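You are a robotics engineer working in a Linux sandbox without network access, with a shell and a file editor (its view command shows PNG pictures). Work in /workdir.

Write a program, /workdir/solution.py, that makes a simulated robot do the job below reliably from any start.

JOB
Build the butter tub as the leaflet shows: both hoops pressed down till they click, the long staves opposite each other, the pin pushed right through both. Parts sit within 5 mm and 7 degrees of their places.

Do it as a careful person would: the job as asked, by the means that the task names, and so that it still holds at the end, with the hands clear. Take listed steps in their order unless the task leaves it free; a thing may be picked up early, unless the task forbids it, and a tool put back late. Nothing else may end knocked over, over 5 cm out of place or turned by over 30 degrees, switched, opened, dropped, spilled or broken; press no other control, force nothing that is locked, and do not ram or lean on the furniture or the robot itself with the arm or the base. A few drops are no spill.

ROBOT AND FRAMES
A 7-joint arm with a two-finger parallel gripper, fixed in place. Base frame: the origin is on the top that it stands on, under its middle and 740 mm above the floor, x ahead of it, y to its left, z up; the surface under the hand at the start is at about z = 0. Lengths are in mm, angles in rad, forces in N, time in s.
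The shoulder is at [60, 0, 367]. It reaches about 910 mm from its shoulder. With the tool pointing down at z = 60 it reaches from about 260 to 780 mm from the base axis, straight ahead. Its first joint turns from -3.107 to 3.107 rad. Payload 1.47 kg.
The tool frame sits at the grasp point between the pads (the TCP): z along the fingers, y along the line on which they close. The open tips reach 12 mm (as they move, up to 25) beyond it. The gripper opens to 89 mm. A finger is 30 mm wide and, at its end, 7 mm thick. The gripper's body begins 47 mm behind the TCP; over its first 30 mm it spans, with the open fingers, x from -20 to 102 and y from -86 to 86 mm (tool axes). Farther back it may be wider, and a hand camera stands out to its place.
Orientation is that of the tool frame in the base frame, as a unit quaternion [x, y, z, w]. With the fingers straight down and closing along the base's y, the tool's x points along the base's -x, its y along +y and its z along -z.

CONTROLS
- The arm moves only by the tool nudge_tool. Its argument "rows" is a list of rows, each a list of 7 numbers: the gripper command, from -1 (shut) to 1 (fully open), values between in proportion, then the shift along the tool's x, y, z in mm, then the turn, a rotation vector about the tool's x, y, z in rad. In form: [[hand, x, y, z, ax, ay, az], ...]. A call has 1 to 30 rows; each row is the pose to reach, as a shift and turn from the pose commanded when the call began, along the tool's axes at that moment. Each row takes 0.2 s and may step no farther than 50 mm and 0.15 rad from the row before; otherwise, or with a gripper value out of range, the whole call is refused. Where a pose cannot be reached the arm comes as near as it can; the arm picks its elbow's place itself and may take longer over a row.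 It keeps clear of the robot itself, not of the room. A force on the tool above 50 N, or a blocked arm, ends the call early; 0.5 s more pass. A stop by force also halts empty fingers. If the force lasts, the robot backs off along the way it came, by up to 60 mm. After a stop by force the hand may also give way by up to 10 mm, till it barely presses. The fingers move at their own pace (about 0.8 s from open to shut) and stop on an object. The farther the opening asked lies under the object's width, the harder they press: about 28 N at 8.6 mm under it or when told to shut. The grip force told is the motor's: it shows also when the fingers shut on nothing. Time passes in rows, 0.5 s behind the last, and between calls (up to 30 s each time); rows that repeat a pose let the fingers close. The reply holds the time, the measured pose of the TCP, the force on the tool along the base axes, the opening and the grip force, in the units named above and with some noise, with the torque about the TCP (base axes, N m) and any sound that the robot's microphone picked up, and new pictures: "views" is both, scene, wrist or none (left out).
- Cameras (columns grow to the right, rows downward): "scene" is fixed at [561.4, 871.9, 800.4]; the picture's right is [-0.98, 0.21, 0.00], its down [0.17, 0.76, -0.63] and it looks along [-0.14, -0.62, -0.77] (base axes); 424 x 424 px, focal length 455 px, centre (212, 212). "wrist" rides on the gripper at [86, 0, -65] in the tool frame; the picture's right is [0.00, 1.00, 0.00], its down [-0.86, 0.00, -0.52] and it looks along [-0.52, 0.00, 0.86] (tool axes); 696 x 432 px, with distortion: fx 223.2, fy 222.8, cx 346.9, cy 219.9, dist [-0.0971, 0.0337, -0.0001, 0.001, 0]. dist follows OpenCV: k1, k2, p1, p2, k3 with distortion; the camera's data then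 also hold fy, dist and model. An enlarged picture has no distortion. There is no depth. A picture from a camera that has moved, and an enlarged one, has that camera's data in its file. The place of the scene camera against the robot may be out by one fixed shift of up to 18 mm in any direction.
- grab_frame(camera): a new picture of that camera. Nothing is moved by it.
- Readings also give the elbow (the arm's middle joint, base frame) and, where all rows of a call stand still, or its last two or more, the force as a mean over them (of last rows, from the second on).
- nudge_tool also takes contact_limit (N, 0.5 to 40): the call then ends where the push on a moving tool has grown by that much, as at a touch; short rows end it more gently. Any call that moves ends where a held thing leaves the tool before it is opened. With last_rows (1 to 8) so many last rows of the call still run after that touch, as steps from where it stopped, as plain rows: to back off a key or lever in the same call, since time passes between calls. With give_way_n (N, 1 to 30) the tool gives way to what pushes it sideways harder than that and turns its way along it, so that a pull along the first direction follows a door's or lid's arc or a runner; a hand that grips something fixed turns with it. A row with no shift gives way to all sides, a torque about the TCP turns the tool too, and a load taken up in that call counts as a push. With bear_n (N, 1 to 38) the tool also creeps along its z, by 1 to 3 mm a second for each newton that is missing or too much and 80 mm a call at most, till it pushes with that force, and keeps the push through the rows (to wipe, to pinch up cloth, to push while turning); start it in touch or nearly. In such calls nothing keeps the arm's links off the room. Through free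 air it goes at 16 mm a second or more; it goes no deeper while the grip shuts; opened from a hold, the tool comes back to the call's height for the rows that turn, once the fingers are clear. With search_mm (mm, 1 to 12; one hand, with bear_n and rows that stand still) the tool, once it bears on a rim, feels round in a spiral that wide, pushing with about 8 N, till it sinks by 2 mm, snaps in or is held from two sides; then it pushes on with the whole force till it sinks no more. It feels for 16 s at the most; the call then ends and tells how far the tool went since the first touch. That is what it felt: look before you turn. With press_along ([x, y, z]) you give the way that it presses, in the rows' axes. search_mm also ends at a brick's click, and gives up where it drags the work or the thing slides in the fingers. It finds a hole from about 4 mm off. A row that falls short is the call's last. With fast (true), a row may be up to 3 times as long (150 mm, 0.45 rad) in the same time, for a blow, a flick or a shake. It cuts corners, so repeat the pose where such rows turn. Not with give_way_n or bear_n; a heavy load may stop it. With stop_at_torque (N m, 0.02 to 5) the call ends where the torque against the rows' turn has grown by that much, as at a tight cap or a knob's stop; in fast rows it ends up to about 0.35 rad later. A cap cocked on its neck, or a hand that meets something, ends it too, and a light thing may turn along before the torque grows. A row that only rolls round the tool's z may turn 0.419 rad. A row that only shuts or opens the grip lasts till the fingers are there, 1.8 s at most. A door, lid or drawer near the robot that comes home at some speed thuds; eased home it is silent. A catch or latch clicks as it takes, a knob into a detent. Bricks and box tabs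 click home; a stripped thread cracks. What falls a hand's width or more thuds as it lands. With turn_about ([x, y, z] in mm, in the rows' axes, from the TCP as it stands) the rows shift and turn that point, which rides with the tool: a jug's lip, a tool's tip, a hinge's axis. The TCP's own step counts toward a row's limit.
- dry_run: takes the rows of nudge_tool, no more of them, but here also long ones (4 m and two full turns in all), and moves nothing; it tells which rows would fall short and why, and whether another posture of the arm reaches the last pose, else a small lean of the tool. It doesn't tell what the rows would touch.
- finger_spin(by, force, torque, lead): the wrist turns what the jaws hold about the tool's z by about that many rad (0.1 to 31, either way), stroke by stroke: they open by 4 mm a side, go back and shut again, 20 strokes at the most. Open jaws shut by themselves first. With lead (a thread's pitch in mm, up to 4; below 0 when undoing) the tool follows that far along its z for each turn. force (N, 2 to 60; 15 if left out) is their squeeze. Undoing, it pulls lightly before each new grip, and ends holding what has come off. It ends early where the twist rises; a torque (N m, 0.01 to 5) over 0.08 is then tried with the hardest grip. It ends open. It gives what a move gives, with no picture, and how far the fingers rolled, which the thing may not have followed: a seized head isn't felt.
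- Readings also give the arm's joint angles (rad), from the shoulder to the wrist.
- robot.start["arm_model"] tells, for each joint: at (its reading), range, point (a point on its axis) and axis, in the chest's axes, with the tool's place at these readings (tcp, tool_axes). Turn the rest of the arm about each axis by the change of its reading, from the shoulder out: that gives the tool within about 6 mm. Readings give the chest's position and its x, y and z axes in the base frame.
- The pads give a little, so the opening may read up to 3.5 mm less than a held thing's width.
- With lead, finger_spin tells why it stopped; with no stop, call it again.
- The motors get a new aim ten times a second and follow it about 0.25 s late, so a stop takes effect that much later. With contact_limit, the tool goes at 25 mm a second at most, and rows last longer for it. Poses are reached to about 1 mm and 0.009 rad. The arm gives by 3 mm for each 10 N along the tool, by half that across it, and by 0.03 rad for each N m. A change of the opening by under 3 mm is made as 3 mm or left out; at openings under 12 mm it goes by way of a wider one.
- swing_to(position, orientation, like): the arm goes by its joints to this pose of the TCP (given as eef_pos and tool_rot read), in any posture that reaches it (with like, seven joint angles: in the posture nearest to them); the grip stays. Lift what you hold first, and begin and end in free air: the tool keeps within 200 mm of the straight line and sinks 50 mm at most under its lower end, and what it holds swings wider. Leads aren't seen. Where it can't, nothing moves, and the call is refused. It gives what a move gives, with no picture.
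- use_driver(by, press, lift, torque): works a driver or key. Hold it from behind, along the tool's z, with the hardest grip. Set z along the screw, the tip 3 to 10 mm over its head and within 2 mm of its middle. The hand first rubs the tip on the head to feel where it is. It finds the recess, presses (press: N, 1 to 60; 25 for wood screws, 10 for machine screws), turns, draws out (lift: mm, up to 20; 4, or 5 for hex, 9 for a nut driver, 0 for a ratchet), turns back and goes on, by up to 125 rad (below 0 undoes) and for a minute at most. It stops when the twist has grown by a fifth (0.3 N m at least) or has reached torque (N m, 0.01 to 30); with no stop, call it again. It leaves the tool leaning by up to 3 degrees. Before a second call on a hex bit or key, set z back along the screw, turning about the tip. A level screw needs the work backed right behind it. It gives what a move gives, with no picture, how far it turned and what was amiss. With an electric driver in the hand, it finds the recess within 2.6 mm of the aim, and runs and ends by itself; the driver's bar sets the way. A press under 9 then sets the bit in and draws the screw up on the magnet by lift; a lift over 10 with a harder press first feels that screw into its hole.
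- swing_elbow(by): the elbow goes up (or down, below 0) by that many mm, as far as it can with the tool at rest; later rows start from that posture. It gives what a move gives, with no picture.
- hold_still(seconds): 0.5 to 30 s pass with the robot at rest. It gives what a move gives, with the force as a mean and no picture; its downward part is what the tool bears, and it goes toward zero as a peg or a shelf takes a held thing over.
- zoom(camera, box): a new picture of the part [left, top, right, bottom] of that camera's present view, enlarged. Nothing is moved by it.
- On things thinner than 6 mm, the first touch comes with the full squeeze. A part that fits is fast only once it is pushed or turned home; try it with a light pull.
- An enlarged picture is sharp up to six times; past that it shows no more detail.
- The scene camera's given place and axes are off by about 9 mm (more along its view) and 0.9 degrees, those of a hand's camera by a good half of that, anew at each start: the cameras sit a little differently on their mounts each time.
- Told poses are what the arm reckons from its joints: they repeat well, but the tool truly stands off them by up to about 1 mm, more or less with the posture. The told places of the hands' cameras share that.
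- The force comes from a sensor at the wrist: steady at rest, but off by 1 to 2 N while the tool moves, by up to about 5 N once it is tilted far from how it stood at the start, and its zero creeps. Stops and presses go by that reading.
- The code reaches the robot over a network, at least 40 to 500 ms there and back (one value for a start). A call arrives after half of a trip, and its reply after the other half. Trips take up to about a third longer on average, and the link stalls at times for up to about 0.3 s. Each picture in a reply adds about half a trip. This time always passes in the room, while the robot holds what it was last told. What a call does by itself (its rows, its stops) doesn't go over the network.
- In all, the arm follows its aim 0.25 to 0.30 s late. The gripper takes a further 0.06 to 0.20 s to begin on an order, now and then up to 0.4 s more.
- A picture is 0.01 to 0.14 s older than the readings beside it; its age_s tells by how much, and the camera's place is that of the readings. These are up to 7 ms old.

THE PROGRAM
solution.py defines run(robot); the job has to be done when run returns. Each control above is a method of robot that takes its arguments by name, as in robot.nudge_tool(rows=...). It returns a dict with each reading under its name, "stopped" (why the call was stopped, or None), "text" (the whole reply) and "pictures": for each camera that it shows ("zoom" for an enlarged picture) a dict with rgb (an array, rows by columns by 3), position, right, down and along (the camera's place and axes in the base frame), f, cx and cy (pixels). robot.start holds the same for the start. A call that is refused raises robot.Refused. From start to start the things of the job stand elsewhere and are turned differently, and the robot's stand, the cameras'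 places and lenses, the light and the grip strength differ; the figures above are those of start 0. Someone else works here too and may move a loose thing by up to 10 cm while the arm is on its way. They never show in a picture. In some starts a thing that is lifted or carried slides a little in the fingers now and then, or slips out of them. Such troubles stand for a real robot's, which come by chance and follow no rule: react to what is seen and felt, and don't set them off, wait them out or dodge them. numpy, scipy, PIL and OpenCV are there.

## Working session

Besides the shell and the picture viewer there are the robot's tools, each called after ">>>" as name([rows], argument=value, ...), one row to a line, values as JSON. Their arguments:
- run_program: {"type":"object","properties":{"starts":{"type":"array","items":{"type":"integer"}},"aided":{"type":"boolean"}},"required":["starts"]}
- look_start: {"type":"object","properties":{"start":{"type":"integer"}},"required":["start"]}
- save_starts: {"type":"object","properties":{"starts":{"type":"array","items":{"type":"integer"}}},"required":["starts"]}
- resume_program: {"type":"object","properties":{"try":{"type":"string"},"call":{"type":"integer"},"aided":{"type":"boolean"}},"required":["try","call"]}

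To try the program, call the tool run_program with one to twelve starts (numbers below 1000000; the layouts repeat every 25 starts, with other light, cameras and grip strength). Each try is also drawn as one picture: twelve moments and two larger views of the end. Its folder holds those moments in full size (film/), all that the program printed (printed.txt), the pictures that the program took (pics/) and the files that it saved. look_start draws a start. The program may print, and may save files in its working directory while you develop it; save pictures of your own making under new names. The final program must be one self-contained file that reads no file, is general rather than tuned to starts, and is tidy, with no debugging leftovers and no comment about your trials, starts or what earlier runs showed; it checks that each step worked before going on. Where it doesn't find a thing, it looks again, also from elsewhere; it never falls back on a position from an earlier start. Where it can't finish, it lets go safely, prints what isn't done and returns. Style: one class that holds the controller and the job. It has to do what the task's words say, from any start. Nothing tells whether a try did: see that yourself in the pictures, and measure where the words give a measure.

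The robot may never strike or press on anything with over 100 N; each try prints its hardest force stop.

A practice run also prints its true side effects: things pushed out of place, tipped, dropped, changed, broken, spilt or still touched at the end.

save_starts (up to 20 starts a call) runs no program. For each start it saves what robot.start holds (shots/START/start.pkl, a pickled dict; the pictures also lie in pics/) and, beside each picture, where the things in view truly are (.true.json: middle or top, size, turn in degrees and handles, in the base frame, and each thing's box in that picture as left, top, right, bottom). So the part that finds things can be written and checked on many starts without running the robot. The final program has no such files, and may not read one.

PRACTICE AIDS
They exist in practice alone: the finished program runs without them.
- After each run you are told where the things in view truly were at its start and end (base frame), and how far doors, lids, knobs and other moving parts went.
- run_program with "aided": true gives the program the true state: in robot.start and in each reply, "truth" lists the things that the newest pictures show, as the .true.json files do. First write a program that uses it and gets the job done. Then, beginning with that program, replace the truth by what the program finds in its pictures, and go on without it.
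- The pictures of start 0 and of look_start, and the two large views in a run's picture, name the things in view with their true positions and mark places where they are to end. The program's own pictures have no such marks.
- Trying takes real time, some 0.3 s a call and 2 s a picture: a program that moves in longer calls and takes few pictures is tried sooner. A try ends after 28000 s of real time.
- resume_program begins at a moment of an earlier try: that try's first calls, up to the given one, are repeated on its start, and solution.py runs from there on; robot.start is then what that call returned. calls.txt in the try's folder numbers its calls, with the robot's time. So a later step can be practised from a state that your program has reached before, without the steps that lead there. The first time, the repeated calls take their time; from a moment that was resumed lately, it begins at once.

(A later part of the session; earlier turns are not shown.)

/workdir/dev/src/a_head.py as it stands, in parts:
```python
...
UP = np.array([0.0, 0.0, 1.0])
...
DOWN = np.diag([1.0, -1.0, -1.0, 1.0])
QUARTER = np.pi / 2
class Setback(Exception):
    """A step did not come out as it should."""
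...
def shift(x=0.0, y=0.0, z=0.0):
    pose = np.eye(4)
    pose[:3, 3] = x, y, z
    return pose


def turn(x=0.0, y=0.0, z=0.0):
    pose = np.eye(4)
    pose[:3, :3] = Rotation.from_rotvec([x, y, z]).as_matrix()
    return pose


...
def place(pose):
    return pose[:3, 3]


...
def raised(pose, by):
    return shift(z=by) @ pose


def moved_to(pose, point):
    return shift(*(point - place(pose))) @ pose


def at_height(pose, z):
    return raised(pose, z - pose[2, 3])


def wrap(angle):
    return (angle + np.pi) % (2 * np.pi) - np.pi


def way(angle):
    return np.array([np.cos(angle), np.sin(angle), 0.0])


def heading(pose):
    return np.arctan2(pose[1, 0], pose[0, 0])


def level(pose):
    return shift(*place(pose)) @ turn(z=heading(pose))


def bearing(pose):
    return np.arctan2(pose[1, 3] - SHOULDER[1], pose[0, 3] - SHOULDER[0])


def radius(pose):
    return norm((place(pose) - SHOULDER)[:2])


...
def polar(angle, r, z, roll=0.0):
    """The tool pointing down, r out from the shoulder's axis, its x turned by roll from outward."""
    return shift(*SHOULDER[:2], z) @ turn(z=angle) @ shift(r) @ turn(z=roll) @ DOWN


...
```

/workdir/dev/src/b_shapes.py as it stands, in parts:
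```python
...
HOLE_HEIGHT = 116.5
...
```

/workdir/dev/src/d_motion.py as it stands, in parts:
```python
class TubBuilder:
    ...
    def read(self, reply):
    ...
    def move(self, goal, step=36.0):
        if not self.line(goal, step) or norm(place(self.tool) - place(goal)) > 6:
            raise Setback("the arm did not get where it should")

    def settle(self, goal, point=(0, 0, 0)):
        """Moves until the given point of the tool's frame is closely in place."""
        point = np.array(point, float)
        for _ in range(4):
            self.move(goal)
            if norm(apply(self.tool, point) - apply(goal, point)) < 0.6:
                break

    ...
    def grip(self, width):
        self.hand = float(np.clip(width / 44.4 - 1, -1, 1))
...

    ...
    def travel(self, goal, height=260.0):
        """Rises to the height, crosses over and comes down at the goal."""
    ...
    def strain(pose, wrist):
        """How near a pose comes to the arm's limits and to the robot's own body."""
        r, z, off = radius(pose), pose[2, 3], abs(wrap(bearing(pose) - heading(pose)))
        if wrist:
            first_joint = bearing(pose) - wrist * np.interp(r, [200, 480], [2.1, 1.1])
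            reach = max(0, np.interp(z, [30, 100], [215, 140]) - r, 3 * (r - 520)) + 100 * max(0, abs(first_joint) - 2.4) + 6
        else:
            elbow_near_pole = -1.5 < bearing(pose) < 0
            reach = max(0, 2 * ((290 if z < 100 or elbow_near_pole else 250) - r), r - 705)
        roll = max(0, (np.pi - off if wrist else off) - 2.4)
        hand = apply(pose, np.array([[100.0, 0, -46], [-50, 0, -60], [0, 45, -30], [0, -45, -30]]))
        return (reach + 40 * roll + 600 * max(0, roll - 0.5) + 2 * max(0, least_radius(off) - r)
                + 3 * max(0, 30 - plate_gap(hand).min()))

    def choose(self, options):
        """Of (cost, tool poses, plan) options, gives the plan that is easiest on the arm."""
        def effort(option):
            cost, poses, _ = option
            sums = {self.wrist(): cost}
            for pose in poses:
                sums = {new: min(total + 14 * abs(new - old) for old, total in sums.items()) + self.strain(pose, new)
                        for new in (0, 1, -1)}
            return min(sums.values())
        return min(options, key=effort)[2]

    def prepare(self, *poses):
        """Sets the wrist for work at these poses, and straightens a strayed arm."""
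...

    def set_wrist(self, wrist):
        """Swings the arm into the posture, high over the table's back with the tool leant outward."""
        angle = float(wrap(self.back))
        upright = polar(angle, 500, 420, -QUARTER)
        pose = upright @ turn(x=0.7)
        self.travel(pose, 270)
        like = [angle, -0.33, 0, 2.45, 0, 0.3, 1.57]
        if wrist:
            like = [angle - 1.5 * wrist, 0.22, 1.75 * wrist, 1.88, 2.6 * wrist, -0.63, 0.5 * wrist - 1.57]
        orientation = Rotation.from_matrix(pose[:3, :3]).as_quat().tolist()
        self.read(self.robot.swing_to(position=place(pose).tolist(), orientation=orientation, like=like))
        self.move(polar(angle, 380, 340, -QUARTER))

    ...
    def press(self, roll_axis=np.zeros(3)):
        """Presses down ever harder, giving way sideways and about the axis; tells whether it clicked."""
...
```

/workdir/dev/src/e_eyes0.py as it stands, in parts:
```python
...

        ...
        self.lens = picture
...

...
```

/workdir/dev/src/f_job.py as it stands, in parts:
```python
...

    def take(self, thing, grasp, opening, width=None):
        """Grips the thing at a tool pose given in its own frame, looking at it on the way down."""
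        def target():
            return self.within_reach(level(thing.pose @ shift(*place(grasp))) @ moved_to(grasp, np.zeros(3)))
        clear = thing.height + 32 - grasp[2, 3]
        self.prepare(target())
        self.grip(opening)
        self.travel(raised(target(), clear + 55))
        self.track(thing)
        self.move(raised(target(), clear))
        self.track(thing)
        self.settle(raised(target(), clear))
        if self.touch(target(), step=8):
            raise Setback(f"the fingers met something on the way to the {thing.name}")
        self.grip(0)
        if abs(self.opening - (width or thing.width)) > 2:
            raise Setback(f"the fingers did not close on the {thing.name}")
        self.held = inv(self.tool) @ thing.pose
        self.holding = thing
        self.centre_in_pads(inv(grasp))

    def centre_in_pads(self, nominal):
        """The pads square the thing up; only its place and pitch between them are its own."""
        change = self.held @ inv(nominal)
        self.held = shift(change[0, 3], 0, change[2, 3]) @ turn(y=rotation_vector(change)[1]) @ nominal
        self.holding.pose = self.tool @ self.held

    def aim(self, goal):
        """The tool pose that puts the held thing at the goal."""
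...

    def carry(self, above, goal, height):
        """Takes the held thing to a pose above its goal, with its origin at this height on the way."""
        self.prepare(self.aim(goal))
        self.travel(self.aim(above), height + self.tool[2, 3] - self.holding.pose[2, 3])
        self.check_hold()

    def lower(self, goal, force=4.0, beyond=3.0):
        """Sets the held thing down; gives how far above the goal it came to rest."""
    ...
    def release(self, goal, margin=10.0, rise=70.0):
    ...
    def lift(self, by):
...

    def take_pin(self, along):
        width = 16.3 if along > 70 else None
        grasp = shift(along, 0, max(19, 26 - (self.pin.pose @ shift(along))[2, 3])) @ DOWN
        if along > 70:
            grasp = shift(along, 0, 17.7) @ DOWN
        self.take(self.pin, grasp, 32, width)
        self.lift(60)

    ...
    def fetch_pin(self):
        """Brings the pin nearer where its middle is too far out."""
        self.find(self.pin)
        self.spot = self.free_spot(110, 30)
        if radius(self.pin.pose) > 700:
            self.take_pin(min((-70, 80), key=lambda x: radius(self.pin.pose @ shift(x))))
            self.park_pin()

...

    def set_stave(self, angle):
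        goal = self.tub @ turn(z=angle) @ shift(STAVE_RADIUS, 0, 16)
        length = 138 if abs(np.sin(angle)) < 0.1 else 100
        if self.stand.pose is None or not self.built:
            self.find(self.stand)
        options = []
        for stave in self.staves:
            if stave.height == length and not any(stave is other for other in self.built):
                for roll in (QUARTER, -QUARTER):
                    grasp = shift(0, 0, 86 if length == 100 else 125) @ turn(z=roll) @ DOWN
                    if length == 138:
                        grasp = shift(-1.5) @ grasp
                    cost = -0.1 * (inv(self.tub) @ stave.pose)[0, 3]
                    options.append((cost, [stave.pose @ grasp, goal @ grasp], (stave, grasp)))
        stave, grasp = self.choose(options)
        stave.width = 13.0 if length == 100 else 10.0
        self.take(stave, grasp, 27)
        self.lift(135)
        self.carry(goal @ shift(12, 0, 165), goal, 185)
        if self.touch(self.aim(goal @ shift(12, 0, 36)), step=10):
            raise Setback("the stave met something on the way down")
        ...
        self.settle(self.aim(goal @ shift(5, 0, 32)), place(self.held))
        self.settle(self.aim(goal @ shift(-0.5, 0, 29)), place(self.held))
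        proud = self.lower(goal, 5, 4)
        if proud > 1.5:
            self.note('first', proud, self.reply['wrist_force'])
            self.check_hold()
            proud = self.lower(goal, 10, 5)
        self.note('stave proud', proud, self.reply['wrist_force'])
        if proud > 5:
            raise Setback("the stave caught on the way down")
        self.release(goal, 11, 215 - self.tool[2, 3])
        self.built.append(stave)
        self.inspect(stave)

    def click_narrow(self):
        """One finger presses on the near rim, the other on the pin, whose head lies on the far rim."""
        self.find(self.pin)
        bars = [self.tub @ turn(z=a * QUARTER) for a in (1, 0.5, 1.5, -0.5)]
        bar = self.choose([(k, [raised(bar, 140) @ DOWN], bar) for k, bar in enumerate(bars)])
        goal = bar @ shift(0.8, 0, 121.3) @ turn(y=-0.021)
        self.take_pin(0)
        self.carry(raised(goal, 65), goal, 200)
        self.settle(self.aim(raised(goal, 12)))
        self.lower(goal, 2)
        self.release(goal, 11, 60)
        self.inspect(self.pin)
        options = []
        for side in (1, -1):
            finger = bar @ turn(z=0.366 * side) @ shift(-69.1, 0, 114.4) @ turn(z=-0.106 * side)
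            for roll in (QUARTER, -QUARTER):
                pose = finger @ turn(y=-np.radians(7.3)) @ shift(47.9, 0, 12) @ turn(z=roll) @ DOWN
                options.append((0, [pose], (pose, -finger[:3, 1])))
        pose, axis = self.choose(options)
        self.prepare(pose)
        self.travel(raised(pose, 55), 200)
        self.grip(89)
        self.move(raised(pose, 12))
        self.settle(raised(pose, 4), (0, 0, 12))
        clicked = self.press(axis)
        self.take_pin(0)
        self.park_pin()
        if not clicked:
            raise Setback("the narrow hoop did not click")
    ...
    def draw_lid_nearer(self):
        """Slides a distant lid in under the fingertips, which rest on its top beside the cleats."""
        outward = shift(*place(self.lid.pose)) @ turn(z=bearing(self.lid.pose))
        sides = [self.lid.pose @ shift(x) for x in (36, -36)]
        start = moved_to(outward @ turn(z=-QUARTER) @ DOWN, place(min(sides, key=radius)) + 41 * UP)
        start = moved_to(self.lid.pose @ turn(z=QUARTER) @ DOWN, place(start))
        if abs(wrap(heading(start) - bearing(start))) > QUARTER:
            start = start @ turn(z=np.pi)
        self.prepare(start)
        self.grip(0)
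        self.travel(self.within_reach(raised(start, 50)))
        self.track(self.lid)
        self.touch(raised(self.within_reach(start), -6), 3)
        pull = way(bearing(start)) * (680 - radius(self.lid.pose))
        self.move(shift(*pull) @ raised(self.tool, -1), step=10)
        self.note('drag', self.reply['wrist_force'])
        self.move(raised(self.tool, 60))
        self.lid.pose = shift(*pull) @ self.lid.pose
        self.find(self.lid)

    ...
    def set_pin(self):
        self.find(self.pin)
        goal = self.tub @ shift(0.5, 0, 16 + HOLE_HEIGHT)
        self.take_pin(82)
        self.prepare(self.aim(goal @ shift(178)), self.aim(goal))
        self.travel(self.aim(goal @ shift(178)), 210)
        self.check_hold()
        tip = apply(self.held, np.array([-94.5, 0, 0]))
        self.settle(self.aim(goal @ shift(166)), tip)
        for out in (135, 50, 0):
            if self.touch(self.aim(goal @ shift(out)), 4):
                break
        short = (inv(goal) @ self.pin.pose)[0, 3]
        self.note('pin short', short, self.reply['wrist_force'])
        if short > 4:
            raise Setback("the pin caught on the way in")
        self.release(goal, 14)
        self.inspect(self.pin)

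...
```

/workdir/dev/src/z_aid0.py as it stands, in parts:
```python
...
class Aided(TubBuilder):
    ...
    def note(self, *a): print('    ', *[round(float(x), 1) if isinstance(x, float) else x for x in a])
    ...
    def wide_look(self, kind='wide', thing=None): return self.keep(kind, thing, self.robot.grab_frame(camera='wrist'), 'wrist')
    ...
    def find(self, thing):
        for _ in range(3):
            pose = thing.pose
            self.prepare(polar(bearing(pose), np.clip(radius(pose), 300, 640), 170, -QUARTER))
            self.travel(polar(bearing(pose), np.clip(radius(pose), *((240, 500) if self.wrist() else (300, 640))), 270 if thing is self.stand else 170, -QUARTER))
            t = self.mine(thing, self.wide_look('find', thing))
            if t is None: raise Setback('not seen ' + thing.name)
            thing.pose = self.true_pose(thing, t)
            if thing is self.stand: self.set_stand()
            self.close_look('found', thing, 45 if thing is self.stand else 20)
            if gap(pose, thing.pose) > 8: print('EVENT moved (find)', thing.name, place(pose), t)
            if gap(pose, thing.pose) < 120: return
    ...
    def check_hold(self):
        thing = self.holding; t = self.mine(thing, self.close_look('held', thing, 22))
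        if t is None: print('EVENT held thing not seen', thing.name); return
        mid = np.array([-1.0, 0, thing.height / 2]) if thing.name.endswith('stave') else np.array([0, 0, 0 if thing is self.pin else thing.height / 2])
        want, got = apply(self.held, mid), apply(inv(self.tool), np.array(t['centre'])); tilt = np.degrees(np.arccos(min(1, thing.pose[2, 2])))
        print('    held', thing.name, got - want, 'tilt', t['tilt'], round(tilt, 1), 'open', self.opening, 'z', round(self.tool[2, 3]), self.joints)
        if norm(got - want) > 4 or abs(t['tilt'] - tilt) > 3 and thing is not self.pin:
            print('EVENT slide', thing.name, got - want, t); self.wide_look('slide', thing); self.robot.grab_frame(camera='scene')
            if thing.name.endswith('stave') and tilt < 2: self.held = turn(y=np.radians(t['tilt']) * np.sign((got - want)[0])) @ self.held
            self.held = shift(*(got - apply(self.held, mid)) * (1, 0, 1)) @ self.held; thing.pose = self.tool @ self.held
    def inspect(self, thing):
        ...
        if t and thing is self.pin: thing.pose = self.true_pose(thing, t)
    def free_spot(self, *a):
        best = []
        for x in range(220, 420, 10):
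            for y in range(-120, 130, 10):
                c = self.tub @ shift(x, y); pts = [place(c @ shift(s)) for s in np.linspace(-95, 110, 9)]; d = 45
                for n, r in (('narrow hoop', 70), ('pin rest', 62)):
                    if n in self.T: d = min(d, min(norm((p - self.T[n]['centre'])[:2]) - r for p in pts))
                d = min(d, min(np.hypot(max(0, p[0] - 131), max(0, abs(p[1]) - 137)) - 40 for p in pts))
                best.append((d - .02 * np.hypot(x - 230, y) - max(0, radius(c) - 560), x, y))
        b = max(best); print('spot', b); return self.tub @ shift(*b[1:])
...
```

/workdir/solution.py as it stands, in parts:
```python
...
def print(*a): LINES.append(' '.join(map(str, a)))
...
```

```bash
cd /workdir && tail -2 runs/043_start28/calls.txt && cd dev/src && cat > z_x.py <<'E'
np.set_printoptions(precision=2, suppress=True, linewidth=170)
def run(robot):
    TubBuilder.start_camera = lambda s, p: None
    robot.start.setdefault('pictures', {}).setdefault('wrist', None)
    b = TubBuilder(robot); b.hand = -1.0; a = b.back
    def sw(pose, like):
        try:
            b.read(robot.swing_to(position=place(pose).tolist(), orientation=Rotation.from_matrix(pose[:3, :3]).as_quat().tolist(), like=[float(v) for v in like])); print('  ok', b.joints); return True
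        except robot.Refused as e: print('  refused', e)
    for tilt in (.7, .85, 1.0, 1.15):
        pose = polar(a, 500, 420, -QUARTER) @ turn(x=tilt); b.move(pose); print(tilt, b.joints)
        for w in (-1, 1):
            if sw(pose, [a - 1.5 * w, .22, 1.75 * w, 1.88, 2.6 * w, -.4, .5 * w - 1.57]): sw(pose, [a, -.33, 0, 2.45, 0, 0, 1.57])
            if sw(pose, [a, -.1, 0, 2.0, 2.6 * w, -.3, .5 * w - 1.57]): sw(pose, [a, -.33, 0, 2.45, 0, 0, 1.57])
    b.move(polar(a, 500, 420, -QUARTER) @ turn(x=1.0))
    for by in (-60, -60, 60, 200, -200):
        try: b.read(robot.swing_elbow(by=by)); print(by, b.joints, b.reply['elbow'])
        except robot.Refused as e: print(by, e)
E
cat a_head.py b_shapes.py d_motion.py z_x.py > ../../solution.py
```

```text
66 104.7 s nudge_tool
67 107.1 s nudge_tool
```

>>> resume_program(try="043_start28", call=67)

```text
start 28: the program ran to its end; ended at 132 s after 27 calls; force stops 0; side effects: bt pin is still touched; picture: runs/044_start28/film.png
truly, at the start (base frame, mm): long stave middle [559.0, 129.0, 77.0], turned -138.0 degrees; short stave middle [499.0, 195.0, 58.0], turned -138.0 degrees; short stave middle [447.0, 149.0, 58.0], turned -138.0 degrees; short stave middle [395.0, 102.0, 58.0], turned -138.0 degrees; long stave middle [403.0, -12.0, 77.0], turned -138.0 degrees; short stave middle [342.0, 55.0, 58.0], turned -138.0 degrees; short stave middle [507.0, 82.0, 58.0], turned -138.0 degrees; short stave middle [455.0, 35.0, 58.0], turned -138.0 degrees; tub lid middle [740.0, 252.0, 17.0], turned -28.0 degrees; locking pin middle [166.0, -378.0, 22.0], turned -135.0 degrees; wide hoop middle [135.0, -228.0, 14.0], turned -148.0 degrees; narrow hoop middle [-54.0, -325.0, 10.0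], turned -125.0 degrees; tub leaflet middle [553.0, -191.0, 133.0], turned -144.0 degrees; stave stand middle [450.0, 92.0, 11.0], turned -138.0 degrees; tub bottom middle [283.0, -99.0, 15.0], turned -135.0 degrees
truly, at the end (base frame, mm): long stave middle [559.0, 129.0, 77.0], turned -138.0 degrees; short stave middle [499.0, 195.0, 58.0], turned -138.0 degrees; short stave middle [447.0, 149.0, 58.0], turned -138.0 degrees; short stave middle [395.0, 102.0, 58.0], turned -138.0 degrees; long stave middle [403.0, -12.0, 77.0], turned -138.0 degrees; short stave middle [507.0, 82.0, 58.0], turned -138.0 degrees; short stave middle [455.0, 35.0, 58.0], turned -138.0 degrees; tub lid middle [740.0, 252.0, 17.0], turned -28.0 degrees; locking pin middle [413.0, -376.0, 410.0], turned -135.0 degrees; wide hoop middle [284.0, -99.0, 27.0], turned -119.0 degrees; narrow hoop middle [-54.0, -325.0, 10.0], turned -125.0 degrees; tub leaflet middle [553.0, -191.0, 133.0], turned -144.0 degrees
0.7 [-0.66 -0.36 -0.13  2.44 -0.11  0.36  1.64]
  refused it found no way there; nothing moved
  refused it found no way there; nothing moved
  refused it found no way there; nothing moved
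  refused it found no way there; nothing moved
0.85 [-0.71 -0.38 -0.1   2.56 -0.16  0.12  1.68]
  refused it found no way there; nothing moved
  refused it found no way there; nothing moved
  refused it found no way there; nothing moved
  refused it found no way there; nothing moved
1.0 [-0.81 -0.36 -0.03  2.66 -0.19 -0.15  1.73]
  refused it found no way there; nothing moved
  refused it found no way there; nothing moved
  ok [-1.53 -0.49  0.84  2.47  1.61  0.17  0.29]
  ok [-0.79 -0.37  0.05  2.66  0.19 -0.15  1.42]
  refused it found no way there; nothing moved
1.15 [-0.61 -0.3  -0.14  2.74  0.13 -0.45  1.44]
  refused it found no way there; nothing moved
  refused it found no way there; nothing moved
  refused it found no way there; nothing moved
  refused it found no way there; nothing moved
-60 [-1.84 -0.75  1.03  2.48  1.7   0.46  0.33] [152.1, 161.9, 599.0]
-60 [-2.04 -1.03  1.09  2.5   1.79  0.74  0.4 ] [209.1, 191.9, 539.0]
60 [-1.85 -0.76  1.03  2.48  1.71  0.47  0.33] [153.9, 162.9, 596.9]
200 [-1.31 -0.41  0.67  2.47  1.55  0.05  0.28] [72.0, 84.0, 652.2]
-200 [-2.19 -1.31  1.09  2.52  1.88  1.02  0.48] [259.0, 197.9, 464.9]
```

```bash
cd /workdir/dev/src && python - <<'E'
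s=open('d_motion.py').read()
a=s.index('    def choose'); b=s.index('    def set_wrist')
s=s[:a]+'''    def easiest(self, options):
        """Of (cost, tool poses, plan) options, the one that is easiest on the arm: (effort, wrist, plan)."""
        now = self.wrist()
        return min(((cost + sum(self.strain(pose, wrist) for pose in poses) + 12 * abs(wrist - now), wrist, plan)
                    for cost, poses, plan in options for wrist in (0, 1, -1)), key=lambda choice: choice[0])

    def choose(self, options):
        """Gives the easiest plan and, the hand being empty, sets the wrist for it."""
        effort, wrist, plan = self.easiest(options)
        self.note('choose', effort, wrist)
        if wrist * self.wrist() < 0:
            self.set_wrist(0)
        if wrist != self.wrist() or not wrist and abs(self.joints[4]) > 0.8:
            self.set_wrist(wrist)
        return plan

'''+s[b:]
s=s.replace("""        r, z, off = radius(pose), pose[2, 3], abs(wrap(bearing(pose) - heading(pose)))""","""        r, z, off = radius(pose), pose[2, 3], bearing(pose) - heading(pose)""")
s=s.replace("roll = max(0, (np.pi - off if wrist else off) - 2.4)","roll = max(0, abs(wrap(off + (np.pi + 0.75) * wrist)) - (2.2 if wrist else 2.4))")
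s=s.replace("100 * max(0, abs(first_joint) - 2.4) + 6","100 * max(0, abs(first_joint) - 2.3)\n            reach += 4 + 0.5 * abs(first_joint)")
open('d_motion.py','w').write(s)
s=open('f_job.py').read()
s=s.replace("        self.prepare(target())\n","")
s=s.replace('''    def carry(self, above, goal, height):
        """Takes the held thing to a pose above its goal, with its origin at this height on the way."""
        self.prepare(self.aim(goal))
        self.travel(self.aim(above), height''','''    def carry(self, goal, height):
        """Takes the held thing over to the goal, with its origin at this height on the way."""
        self.travel(self.aim(goal), height''')
import re
s=re.sub(r"self\.carry\((.*), (goal|spot), (\d+)\)",r"self.carry(\1, \3)",s)
s=s.replace("self.prepare(self.aim(goal @ shift(178)), self.aim(goal))\n        self.travel(self.aim(goal @ shift(178)), 210)\n        self.check_hold()","self.carry(goal @ shift(178), 190)")
s=s.replace("        self.prepare(start)\n","        self.choose([(0, [start], None)])\n").replace("        self.prepare(pose)\n","")
a=s.index('    def take_pin'); b=s.index('    def set_stave')
s=s[:a]+'''    def pin_options(self, along, goals, reaches=(0,)):
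        """Ways to take the pin at this place along it and bring it to one of the goals."""
        grasp = shift(along, 0, 17.7 if along > 70 else max(19, 26 - (self.pin.pose @ shift(along))[2, 3])) @ DOWN
        return [(rank, [self.pin.pose @ grasp] + [goal @ shift(out) @ grasp for out in reaches], (grasp, goal))
                for rank, goal in enumerate(goals)]

    def take_pin(self, options):
        grasp, goal = self.choose(options)
        self.pin.width = 16.3 if grasp[0, 3] > 70 else 7.1
        self.take(self.pin, grasp, 32)
        self.lift(60)
        return goal

    def park_pin(self, alongs):
        """Lays the pin on a free part of the table, its head to the right."""
        spot = self.spot @ shift(z=6.3) @ turn(y=-0.028)
        self.take_pin([option for along in alongs for option in self.pin_options(along, [spot])])
        self.carry(raised(spot, 45), 200)
        self.lower(spot, 2.5)
        self.release(spot, 22, 80)

    def fetch_pin(self, *plan):
        """Takes the pin for the plan, by way of a nearer place if no one posture suits both ends."""
        self.find(self.pin)
        self.spot = self.free_spot(110, 30)
        if self.easiest(self.pin_options(*plan))[0] > 60:
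            self.park_pin((-15, -70, 80))
            self.find(self.pin)
        return self.take_pin(self.pin_options(*plan))

    def click_wide(self):
        """The pin, laid across the hoop, brings the fingertips' push to both its sides."""
        across = shift(15, 0, self.wide.seat + self.wide.height + 4)
        goal = self.fetch_pin(-15, [self.tub @ turn(z=a) @ across for a in (0.5, -0.5, 1.2)])
        self.carry(raised(goal, 35), 200)
        self.settle(self.aim(raised(goal, 8)))
        self.lower(goal, 2)
        self.release(goal, 13, 60)
        self.inspect(self.pin)
        self.grip(0)
        middle = self.pin.pose @ shift((inv(self.pin.pose) @ self.tub)[0, 3])
        self.settle(raised(level(middle), 31.5) @ DOWN)
        clicked = self.press()
        self.park_pin([-15])
        if not clicked:
            raise Setback("the wide hoop did not click")
        self.wide.pose = at_height(self.wide.pose, 12)

'''+s[b:]
a=s.index('        self.find(self.pin)\n        bars'); b=s.index('        self.carry(raised(goal, 65)')
s=s[:a]+'''        across = shift(0.8, 0, 121.3) @ turn(y=-0.021)
        goal = self.fetch_pin(0, [self.tub @ turn(z=a * QUARTER) @ across for a in (1, 0.5, 1.5, -0.5)])
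        bar = goal @ inv(across)
'''+s[b:]
s=s.replace("        self.take_pin(0)\n        self.park_pin()\n","        self.park_pin([0])\n")
s=s.replace('''        self.find(self.pin)
        goal = self.tub @ shift(0.5, 0, 16 + HOLE_HEIGHT)
        self.take_pin(82)
''','''        goal = self.fetch_pin(82, [self.tub @ shift(0.5, 0, 16 + HOLE_HEIGHT)], (0, 175))
''')
s=s.replace("cost = -0.1 * (inv(self.tub) @ stave.pose)[0, 3]","cost = -0.1 * radius(stave.pose) * (np.sign(radius(goal) - radius(self.tub)) if length == 138 else 1)")
s=s.replace("def take(self, thing, grasp, opening, width=None)","def take(self, thing, grasp, opening)").replace("(width or thing.width)","thing.width")
open('f_job.py','w').write(s)
s=open('z_aid0.py').read()
s=s.replace("self.prepare(polar(bearing(pose), np.clip(radius(pose), 300, 640), 170, -QUARTER))","self.choose([(0, [polar(bearing(pose), np.clip(radius(pose), 300, 640), 170, -QUARTER)], None)])")
s=s.replace("    def free_spot(self, *a):\n","    def free_spot(self, *a):\n        self.wide_look('spot')\n")
open('z_aid0.py','w').write(s)
E
grep -n "take_pin\|park_pin\|prepare" f_job.py z_aid0.py d_motion.py; cat a_head.py b_shapes.py d_motion.py e_eyes0.py f_job.py z_aid0.py > ../../solution.py && cd ../.. && python -c "import solution"
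```

```text
f_job.py:101:    def take_pin(self, options):
f_job.py:108:    def park_pin(self, alongs):
f_job.py:111:        self.take_pin([option for along in alongs for option in self.pin_options(along, [spot])])
f_job.py:121:            self.park_pin((-15, -70, 80))
f_job.py:123:        return self.take_pin(self.pin_options(*plan))
f_job.py:138:        self.park_pin([-15])
f_job.py:201:        self.park_pin([0])
```

>>> run_program(starts=[28,29], aided=true)

```text
start 28: the program ran to its end; ended at 596 s after 394 calls; force stops 0; side effects: bt stave0 is still touched; bt stave5 is still touched; picture: runs/045_start28/film.png
truly, at the start (base frame, mm): long stave middle [559.0, 129.0, 77.0], turned -138.0 degrees; short stave middle [499.0, 195.0, 58.0], turned -138.0 degrees; short stave middle [447.0, 149.0, 58.0], turned -138.0 degrees; short stave middle [395.0, 102.0, 58.0], turned -138.0 degrees; long stave middle [403.0, -12.0, 77.0], turned -138.0 degrees; short stave middle [342.0, 55.0, 58.0], turned -138.0 degrees; short stave middle [507.0, 82.0, 58.0], turned -138.0 degrees; short stave middle [455.0, 35.0, 58.0], turned -138.0 degrees; tub lid middle [740.0, 252.0, 17.0], turned -28.0 degrees; locking pin middle [166.0, -378.0, 22.0], turned -135.0 degrees; wide hoop middle [135.0, -228.0, 14.0], turned -148.0 degrees; narrow hoop middle [-54.0, -325.0, 10.0], turned -125.0 degrees; tub leaflet middle [553.0, -191.0, 133.0], turned -144.0 degrees; stave stand middle [450.0, 92.0, 11.0], turned -138.0 degrees; tub bottom middle [283.0, -99.0, 15.0], turned -135.0 degrees
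truly, at the end (base frame, mm): long stave middle [325.0, -56.0, 85.0], turned 135.0 degrees; short stave middle [325.0, -140.0, 66.0], turned 45.0 degrees; short stave middle [342.0, -98.0, 66.0], turned 90.0 degrees; short stave middle [225.0, -99.0, 66.0], turned -89.0 degrees; long stave middle [242.0, -141.0, 85.0], turned -44.0 degrees; short stave middle [283.0, -39.0, 72.0], turned -180.0 degrees; short stave middle [283.0, -157.0, 66.0], turned 0.0 degrees; tub lid middle [740.0, 252.0, 17.0], turned -28.0 degrees; locking pin middle [135.0, -262.0, 6.0], turned -135.0 degrees; wide hoop middle [284.0, -99.0, 26.0], turned -119.0 degrees; narrow hoop middle [-54.0, -325.0, 10.0], turned -125.0 degrees; tub bottom middle [284.0, -99.0, 15.0], turned -135.0 degrees; stave stand middle [450.0, 92.0, 11.0], turned -138.0 degrees; tub leaflet middle [553.0, -191.0, 133.0], turned -144.0 degrees; pin rest middle [168.0, -376.0, 12.0], turned -135.0 degrees
['FAILED holding']

start 29: the program ran to its end; ended at 366 s after 260 calls; force stops 0; side effects: bt stave6 is still touched; bt stave4 is still touched; picture: runs/045_start29/film.png
truly, at the start (base frame, mm): long stave middle [560.0, 216.0, 77.0], turned -120.0 degrees; short stave middle [482.0, 261.0, 58.0], turned -120.0 degrees; short stave middle [447.0, 200.0, 58.0], turned -120.0 degrees; short stave middle [412.0, 139.0, 58.0], turned -120.0 degrees; long stave middle [455.0, 34.0, 77.0], turned -120.0 degrees; short stave middle [377.0, 79.0, 58.0], turned -120.0 degrees; short stave middle [525.0, 155.0, 58.0], turned -120.0 degrees; short stave middle [490.0, 94.0, 58.0], turned -120.0 degrees; tub lid middle [641.0, 364.0, 17.0], turned 6.0 degrees; locking pin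 middle [190.0, -381.0, 7.0], turned 49.0 degrees; wide hoop middle [147.0, -153.0, 14.0], turned -149.0 degrees; pin rest middle [212.0, -269.0, 12.0], turned -135.0 degrees; tub leaflet middle [533.0, -115.0, 133.0], turned -130.0 degrees; juniper billet middle [241.0, -523.0, 28.0], turned -137.0 degrees; tub bottom middle [283.0, -28.0, 15.0], turned -135.0 degrees
truly, at the end (base frame, mm): long stave middle [324.0, 14.0, 85.0], turned 135.0 degrees; short stave middle [324.0, -69.0, 66.0], turned 45.0 degrees; short stave middle [447.0, 200.0, 58.0], turned -120.0 degrees; short stave middle [412.0, 139.0, 58.0], turned -120.0 degrees; long stave middle [236.0, -68.0, 86.0], turned -47.0 degrees; short stave middle [377.0, 79.0, 58.0], turned -120.0 degrees; short stave middle [285.0, -96.0, 108.0], turned -5.0 degrees; short stave middle [490.0, 94.0, 58.0], turned -120.0 degrees; tub lid middle [641.0, 364.0, 17.0], turned 6.0 degrees; locking pin middle [35.0, -331.0, 6.0], turned -135.0 degrees; wide hoop middle [283.0, -28.0, 26.0], turned -120.0 degrees; narrow hoop middle [-43.0, -240.0, 10.0], turned -156.0 degrees; tub bottom middle [283.0, -28.0, 15.0], turned -135.0 degrees; pin rest middle [212.0, -269.0, 12.0], turned -135.0 degrees; tub leaflet middle [533.0, -115.0, 133.0], turned -130.0 degrees; stave stand middle [468.0, 147.0, 11.0], turned -120.0 degrees
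['FAILED holding']
```

```bash
cd /workdir && for s in 28 29; do grep -E '^  wrist|EVENT|proud|Refused|first|choose|->|^the' runs/045_start$s/log.txt | cut -c1-130 | tr '\n' '|' | sed 's/  */ /g'; echo; grep -v '^\[{' runs/045_start$s/log.txt | tail -12 | cut -c1-230; echo; done
```

```text
 wrist 0 [-0.89 -0.61 0.65 2.49 0.38 1.18 -0.34] [-0.44 -0.32 0.02 2.32 0.01 1.13 1.57]| choose 0 0| choose 0.5 0| hoop proud 0.2| -> wide hoop (array([ 0.71, 0.71, -0.4 ]), 0, 0)| choose 0 0| choose 0 0| choose 0 0| choose 80.6 -1| wrist -1 [-0.85 -0.29 -0.49 2.83 -0.25 0.59 1.75] [ 0.22 0.5 -1.38 1.79 -2.62 -1.29 -2.08]| -> locking pin (array([ 0.52, -0.38, -0.4 ]), 1, 22)| choose 78.7 -1| choose 9.6 -1| choose 56.3 -1| stave proud 0.2 [0.1, 0.5, 0.4]| -> long stave (array([-0.76, -0.69, 0. ]), 1, 0)| choose -41.9 -1| stave proud 0.2 [-0.2, 0.2, 0.5]| -> long stave (array([0.65, 0.72, 0. ]), 1, 0)| choose -38.5 -1| stave proud 0.3 [0.2, -0.4, 0.6]| -> short stave (array([-0.76, 0.71, 0. ]), 0, 0)| choose -36.0 -1| stave proud 0.2 [0.0, 0.2, 0.9]| -> short stave (array([-1.45, 0. , 0. ]), 0, 0)| choose -31.8 -1| first 4.9 [-0.2, -0.4, 1.3]| stave proud 4.8 [0.2, -0.5, 1.2]| -> short stave (array([-0.45, 1. , 0. ]), 0, 0)| choose -29.9 -1| stave proud -0.3 [-0.4, -0.2, 0.8]| -> short stave (array([-0.05, -0. , 0. ]), 0, 0)| choose 15.1 -1| stave proud -0.1 [-0.2, 0.1, 1.3]| -> short stave (array([-1.45, 0.02, 0. ]), 1, 0)| choose -17.9 -1| first 5.3 [-0.1, 0.4, 0.7]| stave proud 5.3 [-0.5, 0.3, 1.2]|the stave caught on the way down|
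    held short stave [0.47 0.15 0.8 ] tilt 1 0.1 open 13.1 z 138 [ 1.21  0.16 -1.93  2.76 -2.8  -0.46  0.53]
     stave proud -0.1 [-0.2, 0.1, 1.3]
  ->  short stave (array([-1.45,  0.02,  0.  ]), 1, 0)
     choose -17.9 -1
    held short stave [ 0.11 -0.48 -0.1 ] tilt 1 0.1 open 13.1 z 229 [ 1.47  1.02 -1.81  2.44 -2.11 -1.3   1.45]
    held short stave [-0.09 -0.6  -0.3 ] tilt 1 0.4 open 13.1 z 268 [ 1.31  1.04 -2.08  2.59 -2.27 -1.37  1.81]
    held short stave [-0.04 -0.24  0.01] tilt 1 0.3 open 13.1 z 138 [ 1.19  0.96 -1.65  2.77 -1.89 -1.03  1.63]
     first 5.3 [-0.1, 0.4, 0.7]
    held short stave [-0.62 -0.61 -0.69] tilt 1 0.5 open 13.1 z 107 [ 1.06  0.92 -1.51  2.78 -1.78 -0.94  1.49]
     stave proud 5.3 [-0.5, 0.3, 1.2]
the stave caught on the way down
FAILED holding

 wrist 0 [-0.52 -0.49 -0.25 2.51 -0.13 1.11 0.12] [-0.16 -0.31 0.03 2.32 0.02 1.13 1.56]| choose 0 0| choose 21.6 -1| wrist -1 [-0.74 -0.28 -0.34 2.83 -0.16 0.58 1.68] [ 0.22 0.51 -1.38 1.79 -2.62 -1.29 -2.08]| hoop proud -0.1| -> wide hoop (array([ 0. , 0. , -0.4]), 0, 0)| choose 8.9 -1| choose 9.0 -1| -> locking pin (array([-0.44, 0.1 , -0.4 ]), -1, 0)| choose 132.6 1| wrist 0 [ 0.9 0.27 -1.22 2.65 -2.54 -0.47 -2.13] [-0.84 -0.32 0.05 2.32 0.02 1.13 1.55]| wrist 1 [-0.84 -0.32 0.05 2.32 0.02 1.13 1.55] [-1.8 0.53 1.42 1.8 2.59 -1.3 -1.03]| choose 4.5 1| choose 66.1 1| stave proud -0.4 [0.1, 0.4, 0.7]| -> long stave (array([-0.05, -1.43, 0. ]), -1, 0)| choose -42.3 0| wrist 0 [-2.16 0.59 2.14 2.7 2.5 -0.9 -1.85] [-0.86 -0.31 0.07 2.32 0.02 1.13 1.56]| stave proud -0.5 [-0.7, 0.2, 0.8]| -> long stave (array([-0.05, 0. , 0. ]), 0, 0)| choose -27.9 -1| wrist -1 [-0.29 -0.61 0.38 2.9 0.3 0.84 0.62] [ 0.22 0.5 -1.38 1.79 -2.62 -1.29 -2.08]|EVENT slide short stave [-0.31 0.32 6. ] {'name': 'short stave',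 'centre': [334.0, -79.0, 225.0], 'size': [51.0, 15.0, 100.0], | stave proud 0.0 [0.4, -0.2, 0.9]| -> short stave (array([-0.76, 0.71, 0. ]), 0, 0)| choose -39.4 -1|EVENT slide short stave [-0.72 -0.69 9. ] {'name': 'short stave', 'centre': [526.0, 156.0, 184.0], 'size': [51.0, 15.0, 100.0], |EVENT slide short stave [-0.33 -0.42 -1.44] {'name': 'short stave', 'centre': [283.0, -99.0, 233.0], 'size': [51.0, 15.0, 100.0], |EVENT slide short stave [-0.11 -0.35 -0.14] {'name': 'short stave', 'centre': [284.0, -100.0, 102.0], 'size': [51.0, 15.0, 100.0],|the arm did not get where it should|
    held short stave [ 0.2   0.23 -0.99] tilt 1 0.2 open 13.2 z 143 [ 0.88  0.97 -1.54  2.54 -1.91 -1.08  0.8 ]
     stave proud 0.0 [0.4, -0.2, 0.9]
  ->  short stave (array([-0.76,  0.71,  0.  ]), 0, 0)
     choose -39.4 -1
    held short stave [-0.72 -0.69  9.  ] tilt 4 0.1 open 13.5 z 229 [ 0.81  0.83 -0.89  1.41 -2.48 -1.21 -1.19]
EVENT slide short stave [-0.72 -0.69  9.  ] {'name': 'short stave', 'centre': [526.0, 156.0, 184.0], 'size': [51.0, 15.0, 100.0], 'yaw': -123.0, 'tilt': 4, 'foot_top_z': [133.0, 236.0]}
    held short stave [-0.33 -0.42 -1.44] tilt 8 0.2 open 13.5 z 276 [ 1.    1.   -2.1   2.56 -2.23 -1.35  1.49]
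EVENT slide short stave [-0.33 -0.42 -1.44] {'name': 'short stave', 'centre': [283.0, -99.0, 233.0], 'size': [51.0, 15.0, 100.0], 'yaw': -3.0, 'tilt': 8, 'foot_top_z': [179.0, 286.0]}
    held short stave [-0.11 -0.35 -0.14] tilt 16 0.5 open 13.5 z 145 [ 0.88  0.74 -1.78  2.92 -1.74 -0.9   1.02]
EVENT slide short stave [-0.11 -0.35 -0.14] {'name': 'short stave', 'centre': [284.0, -100.0, 102.0], 'size': [51.0, 15.0, 100.0], 'yaw': -4.0, 'tilt': 16, 'foot_top_z': [46.0, 157.0]}
the arm did not get where it should
FAILED holding
```

```bash
cd /workdir/dev/src && python - <<'E'
s=open('f_job.py').read()
s=s.replace('''        grasp = shift(along, 0, 17.7 if along > 70 else max(19, 26 - (self.pin.pose @ shift(along))[2, 3])) @ DOWN
        return [(rank, [self.pin.pose @ grasp] + [goal @ shift(out) @ grasp for out in reaches], (grasp, goal))
                for rank, goal in enumerate(goals)]
''','''        point = shift(along, 0, 17.7 if along > 70 else max(19, 26 - (self.pin.pose @ shift(along))[2, 3]))
        grasps = [point @ turn(z=roll) @ DOWN for roll in ((0,) if along > 70 else (0, np.pi))]
        return [(rank + 3 * k, [self.pin.pose @ grasp] + [goal @ shift(out) @ grasp for out in reaches], (grasp, goal))
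                for rank, goal in enumerate(goals) for k, grasp in enumerate(grasps)]
''')
s=s.replace("86 if length == 100","94 if length == 100").replace("if proud > 5:\n            raise Setback(\"the stave","if proud > 12:\n            raise Setback(\"the stave")
s=s.replace("self.settle(raised(level(middle), 31.5) @ DOWN)","self.settle(moved_to(level(self.tool) @ DOWN, place(middle) + 31.5 * UP))")
s=s.replace("""    def centre_in_pads""","""    def centre_in_pads""")
open('f_job.py','w').write(s)
s=open('z_aid0.py').read()
s=s.replace("if thing.name.endswith('stave') and tilt < 2: self.held = turn(y=np.radians(t['tilt']) * np.sign((got - want)[0])) @ self.held","if thing.name.endswith('stave') and t['tilt'] > 2: self.held = turn(y=np.radians(t['tilt']) * np.sign((got - want)[0]) * (1 if tilt > 2 or abs(self.held[0, 2]) < .03 else -.5)) @ self.held")
open('z_aid0.py','w').write(s)
E
cat a_head.py b_shapes.py d_motion.py e_eyes0.py f_job.py z_aid0.py > ../../solution.py && cd ../.. && python -c "import solution"; cat > dev/sum.sh <<'E'
#!/bin/bash
for d in runs/$1_start*; do echo "== $d"; grep -E '^  wrist|EVENT|proud|Refused|first|short |drag|^the|FAIL|DONE|out of|thud|left the' $d/log.txt | grep -v '^\[{' | grep -v ' held [a-z]* [a-z]* \[' | grep -v -e '->' | sed -E 's/^  wrist (-?[01]).*/w\1/; s/\{.name.*tilt.: ([0-9]+).*/tilt \1/; s/stave proud ([-0-9.]+).*/s\1/' | cut -c1-170 | tr '\n' '|' | sed 's/  */ /g'; echo; done
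E
chmod +x dev/sum.sh
```

```text
(no output)
```

>>> run_program(starts=[28,40,49], aided=true)

```text
start 28: the program ran to its end; ended at 893 s after 581 calls; force stops 0; side effects: none; picture: runs/046_start28/film.png
truly, at the start (base frame, mm): long stave middle [559.0, 129.0, 77.0], turned -138.0 degrees; short stave middle [499.0, 195.0, 58.0], turned -138.0 degrees; short stave middle [447.0, 149.0, 58.0], turned -138.0 degrees; short stave middle [395.0, 102.0, 58.0], turned -138.0 degrees; long stave middle [403.0, -12.0, 77.0], turned -138.0 degrees; short stave middle [342.0, 55.0, 58.0], turned -138.0 degrees; short stave middle [507.0, 82.0, 58.0], turned -138.0 degrees; short stave middle [455.0, 35.0, 58.0], turned -138.0 degrees; tub lid middle [740.0, 252.0, 17.0], turned -28.0 degrees; locking pin middle [166.0, -378.0, 22.0], turned -135.0 degrees; wide hoop middle [135.0, -228.0, 14.0], turned -148.0 degrees; narrow hoop middle [-54.0, -325.0, 10.0], turned -125.0 degrees; tub leaflet middle [553.0, -191.0, 133.0], turned -144.0 degrees; stave stand middle [450.0, 92.0, 11.0], turned -138.0 degrees; tub bottom middle [283.0, -99.0, 15.0], turned -135.0 degrees
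truly, at the end (base frame, mm): long stave middle [326.0, -57.0, 85.0], turned 135.0 degrees; short stave middle [225.0, -99.0, 66.0], turned -90.0 degrees; long stave middle [242.0, -141.0, 85.0], turned -45.0 degrees; short stave middle [283.0, -41.0, 66.0], turned -180.0 degrees; short stave middle [284.0, -157.0, 66.0], turned 0.0 degrees; short stave middle [242.0, -58.0, 66.0], turned -135.0 degrees; tub lid middle [284.0, -99.0, 127.0], turned -135.0 degrees; locking pin middle [283.0, -100.0, 131.0], turned -135.0 degrees; wide hoop middle [284.0, -99.0, 26.0], turned -119.0 degrees; narrow hoop middle [284.0, -99.0, 104.0], turned -96.0 degrees; tub bottom middle [284.0, -99.0, 15.0], turned -135.0 degrees; pin rest middle [168.0, -376.0, 12.0], turned -135.0 degrees; tub leaflet middle [553.0, -191.0, 133.0], turned -144.0 degrees; stave stand middle [450.0, 92.0, 11.0], turned -138.0 degrees
['DONE 892.8']

start 40: the program ran to its end; ended at 150 s after 120 calls; force stops 0; side effects: bt pin is still touched; picture: runs/046_start40/film.png
truly, at the start (base frame, mm): long stave middle [430.0, 599.0, 77.0], turned -111.0 degrees; short stave middle [346.0, 632.0, 58.0], turned -111.0 degrees; short stave middle [321.0, 567.0, 58.0], turned -111.0 degrees; short stave middle [295.0, 501.0, 58.0], turned -111.0 degrees; long stave middle [354.0, 404.0, 77.0], turned -111.0 degrees; short stave middle [270.0, 436.0, 58.0], turned -111.0 degrees; short stave middle [405.0, 534.0, 58.0], turned -111.0 degrees; short stave middle [379.0, 469.0, 58.0], turned -111.0 degrees; tub lid middle [255.0, 776.0, 17.0], turned -177.0 degrees; locking pin middle [381.0, -30.0, 22.0], turned -81.0 degrees; wide hoop middle [223.0, 36.0, 14.0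], turned -94.0 degrees; narrow hoop middle [261.0, -150.0, 10.0], turned -91.0 degrees; stave stand middle [350.0, 518.0, 11.0], turned -111.0 degrees; tub bottom middle [270.0, 230.0, 15.0], turned -90.0 degrees; tub leaflet middle [582.0, 279.0, 133.0], turned -89.0 degrees
truly, at the end (base frame, mm): long stave middle [430.0, 599.0, 77.0], turned -111.0 degrees; short stave middle [346.0, 632.0, 58.0], turned -111.0 degrees; short stave middle [321.0, 567.0, 58.0], turned -111.0 degrees; short stave middle [295.0, 501.0, 58.0], turned -111.0 degrees; long stave middle [354.0, 404.0, 77.0], turned -111.0 degrees; short stave middle [270.0, 436.0, 58.0], turned -111.0 degrees; short stave middle [405.0, 534.0, 58.0], turned -111.0 degrees; short stave middle [379.0, 469.0, 58.0], turned -111.0 degrees; tub lid middle [255.0, 776.0, 17.0], turned -177.0 degrees; locking pin middle [214.0, 49.0, 200.0], turned -80.0 degrees; wide hoop middle [270.0, 230.0, 26.0], turned -63.0 degrees; narrow hoop middle [261.0, -150.0, 10.0], turned -91.0 degrees; tub bottom middle [270.0, 230.0, 15.0], turned -90.0 degrees; pin rest middle [381.0, -26.0, 12.0], turned -81.0 degrees; tub leaflet middle [582.0, 279.0, 133.0], turned -89.0 degrees
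['FAILED holding']

start 49: the program ran to its end; ended at 428 s after 325 calls; force stops 0; side effects: none; picture: runs/046_start49/film.png
truly, at the start (base frame, mm): long stave middle [273.0, 99.0, 77.0], turned -53.0 degrees; short stave middle [201.0, 44.0, 58.0], turned -53.0 degrees; short stave middle [244.0, -11.0, 58.0], turned -53.0 degrees; short stave middle [286.0, -67.0, 58.0], turned -53.0 degrees; long stave middle [400.0, -69.0, 77.0], turned -53.0 degrees; short stave middle [328.0, -123.0, 58.0], turned -53.0 degrees; short stave middle [315.0, 43.0, 58.0], turned -53.0 degrees; short stave middle [358.0, -13.0, 58.0], turned -53.0 degrees; tub lid middle [157.0, 241.0, 17.0], turned 92.0 degrees; locking pin middle [828.0, -210.0, 7.0], turned -40.0 degrees; wide hoop middle [576.0, -339.0, 14.0], turned -48.0 degrees; narrow hoop middle [705.0, -473.0, 10.0], turned -70.0 degrees; tub leaflet middle [626.0, 124.0, 133.0], turned -50.0 degrees; juniper billet middle [382.0, 453.0, 20.0], turned -42.0 degrees; stave stand middle [300.0, -12.0, 11.0], turned -53.0 degrees
truly, at the end (base frame, mm): long stave middle [481.0, -99.0, 85.0], turned -134.0 degrees; short stave middle [201.0, 44.0, 58.0], turned -53.0 degrees; short stave middle [244.0, -11.0, 58.0], turned -53.0 degrees; short stave middle [286.0, -67.0, 58.0], turned -53.0 degrees; long stave middle [564.0, -184.0, 85.0], turned 45.0 degrees; short stave middle [581.0, -141.0, 66.0], turned 90.0 degrees; short stave middle [318.0, 33.0, 29.0], turned -34.0 degrees; short stave middle [564.0, -100.0, 66.0], turned 135.0 degrees; tub lid middle [157.0, 241.0, 17.0], turned 92.0 degrees; locking pin middle [685.0, -289.0, 6.0], turned -45.0 degrees; wide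 hoop middle [523.0, -141.0, 26.0], turned -48.0 degrees; narrow hoop middle [705.0, -473.0, 10.0], turned -70.0 degrees; stave stand middle [300.0, -12.0, 11.0], turned -53.0 degrees; tub leaflet middle [626.0, 124.0, 133.0], turned -50.0 degrees; tub bottom middle [523.0, -141.0, 15.0], turned -45.0 degrees
['FAILED holding']
```

```bash
cd /workdir && dev/sum.sh 046
```

```text
== runs/046_start28
w0| hoop proud 0.2|w-1| s0.3| s0.3| s0.3| s0.5| s0.3| s-0.1| s-0.2| s0.1|w0| hoop proud 11.6|w-1|w0| drag [1.0, 0.8, 1.8]|EVENT moved (find) tub lid [698.26 234.68 0. ] tilt 0| lid proud 0.8| pin short -0.3 [0.2, 0.3, -0.4]|DONE 892.8|
== runs/046_start40
w0|w1| hoop proud -0.0| !! out of reach, approached as far as the arm can: row 6 (row 6: the arm would meet the robot's body; short by 20.0 mm and 0.07 rad) [211.3 64.8 219.2] [-1.62 0.57 |the arm did not get where it should|FAILED holding|
== runs/046_start49
w0|EVENT moved (track) wide hoop [ 576. -339. 0.] [ 644. -321.2 60.4] tilt 0|EVENT moved (find) wide hoop [ 576. -339. 0.] tilt 0| hoop proud -0.4|the fingers met something on the way to the locking pin| s0.1|w1| s-0.1|EVENT slide short stave [-0.42 0.76 5.4 ] tilt 1| s-0.5|EVENT slide short stave [-0.91 -0.2 4.19] tilt 1| s0.3| !! heard: thud [313.7 42.1 273.9] [ 0.13 -0.73 0.03 2.81 0.02 1.06 -2.07] 9.5| !! stopped in row 1: the held thing left the tool; the commanded pose is now the measured one [315.9 41.6 273.8] [ 0.13 -0.72 0.03 2.81 0.03 1.05 -2.05] 0.0|the short stave slipped out|FAILED holding|
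```

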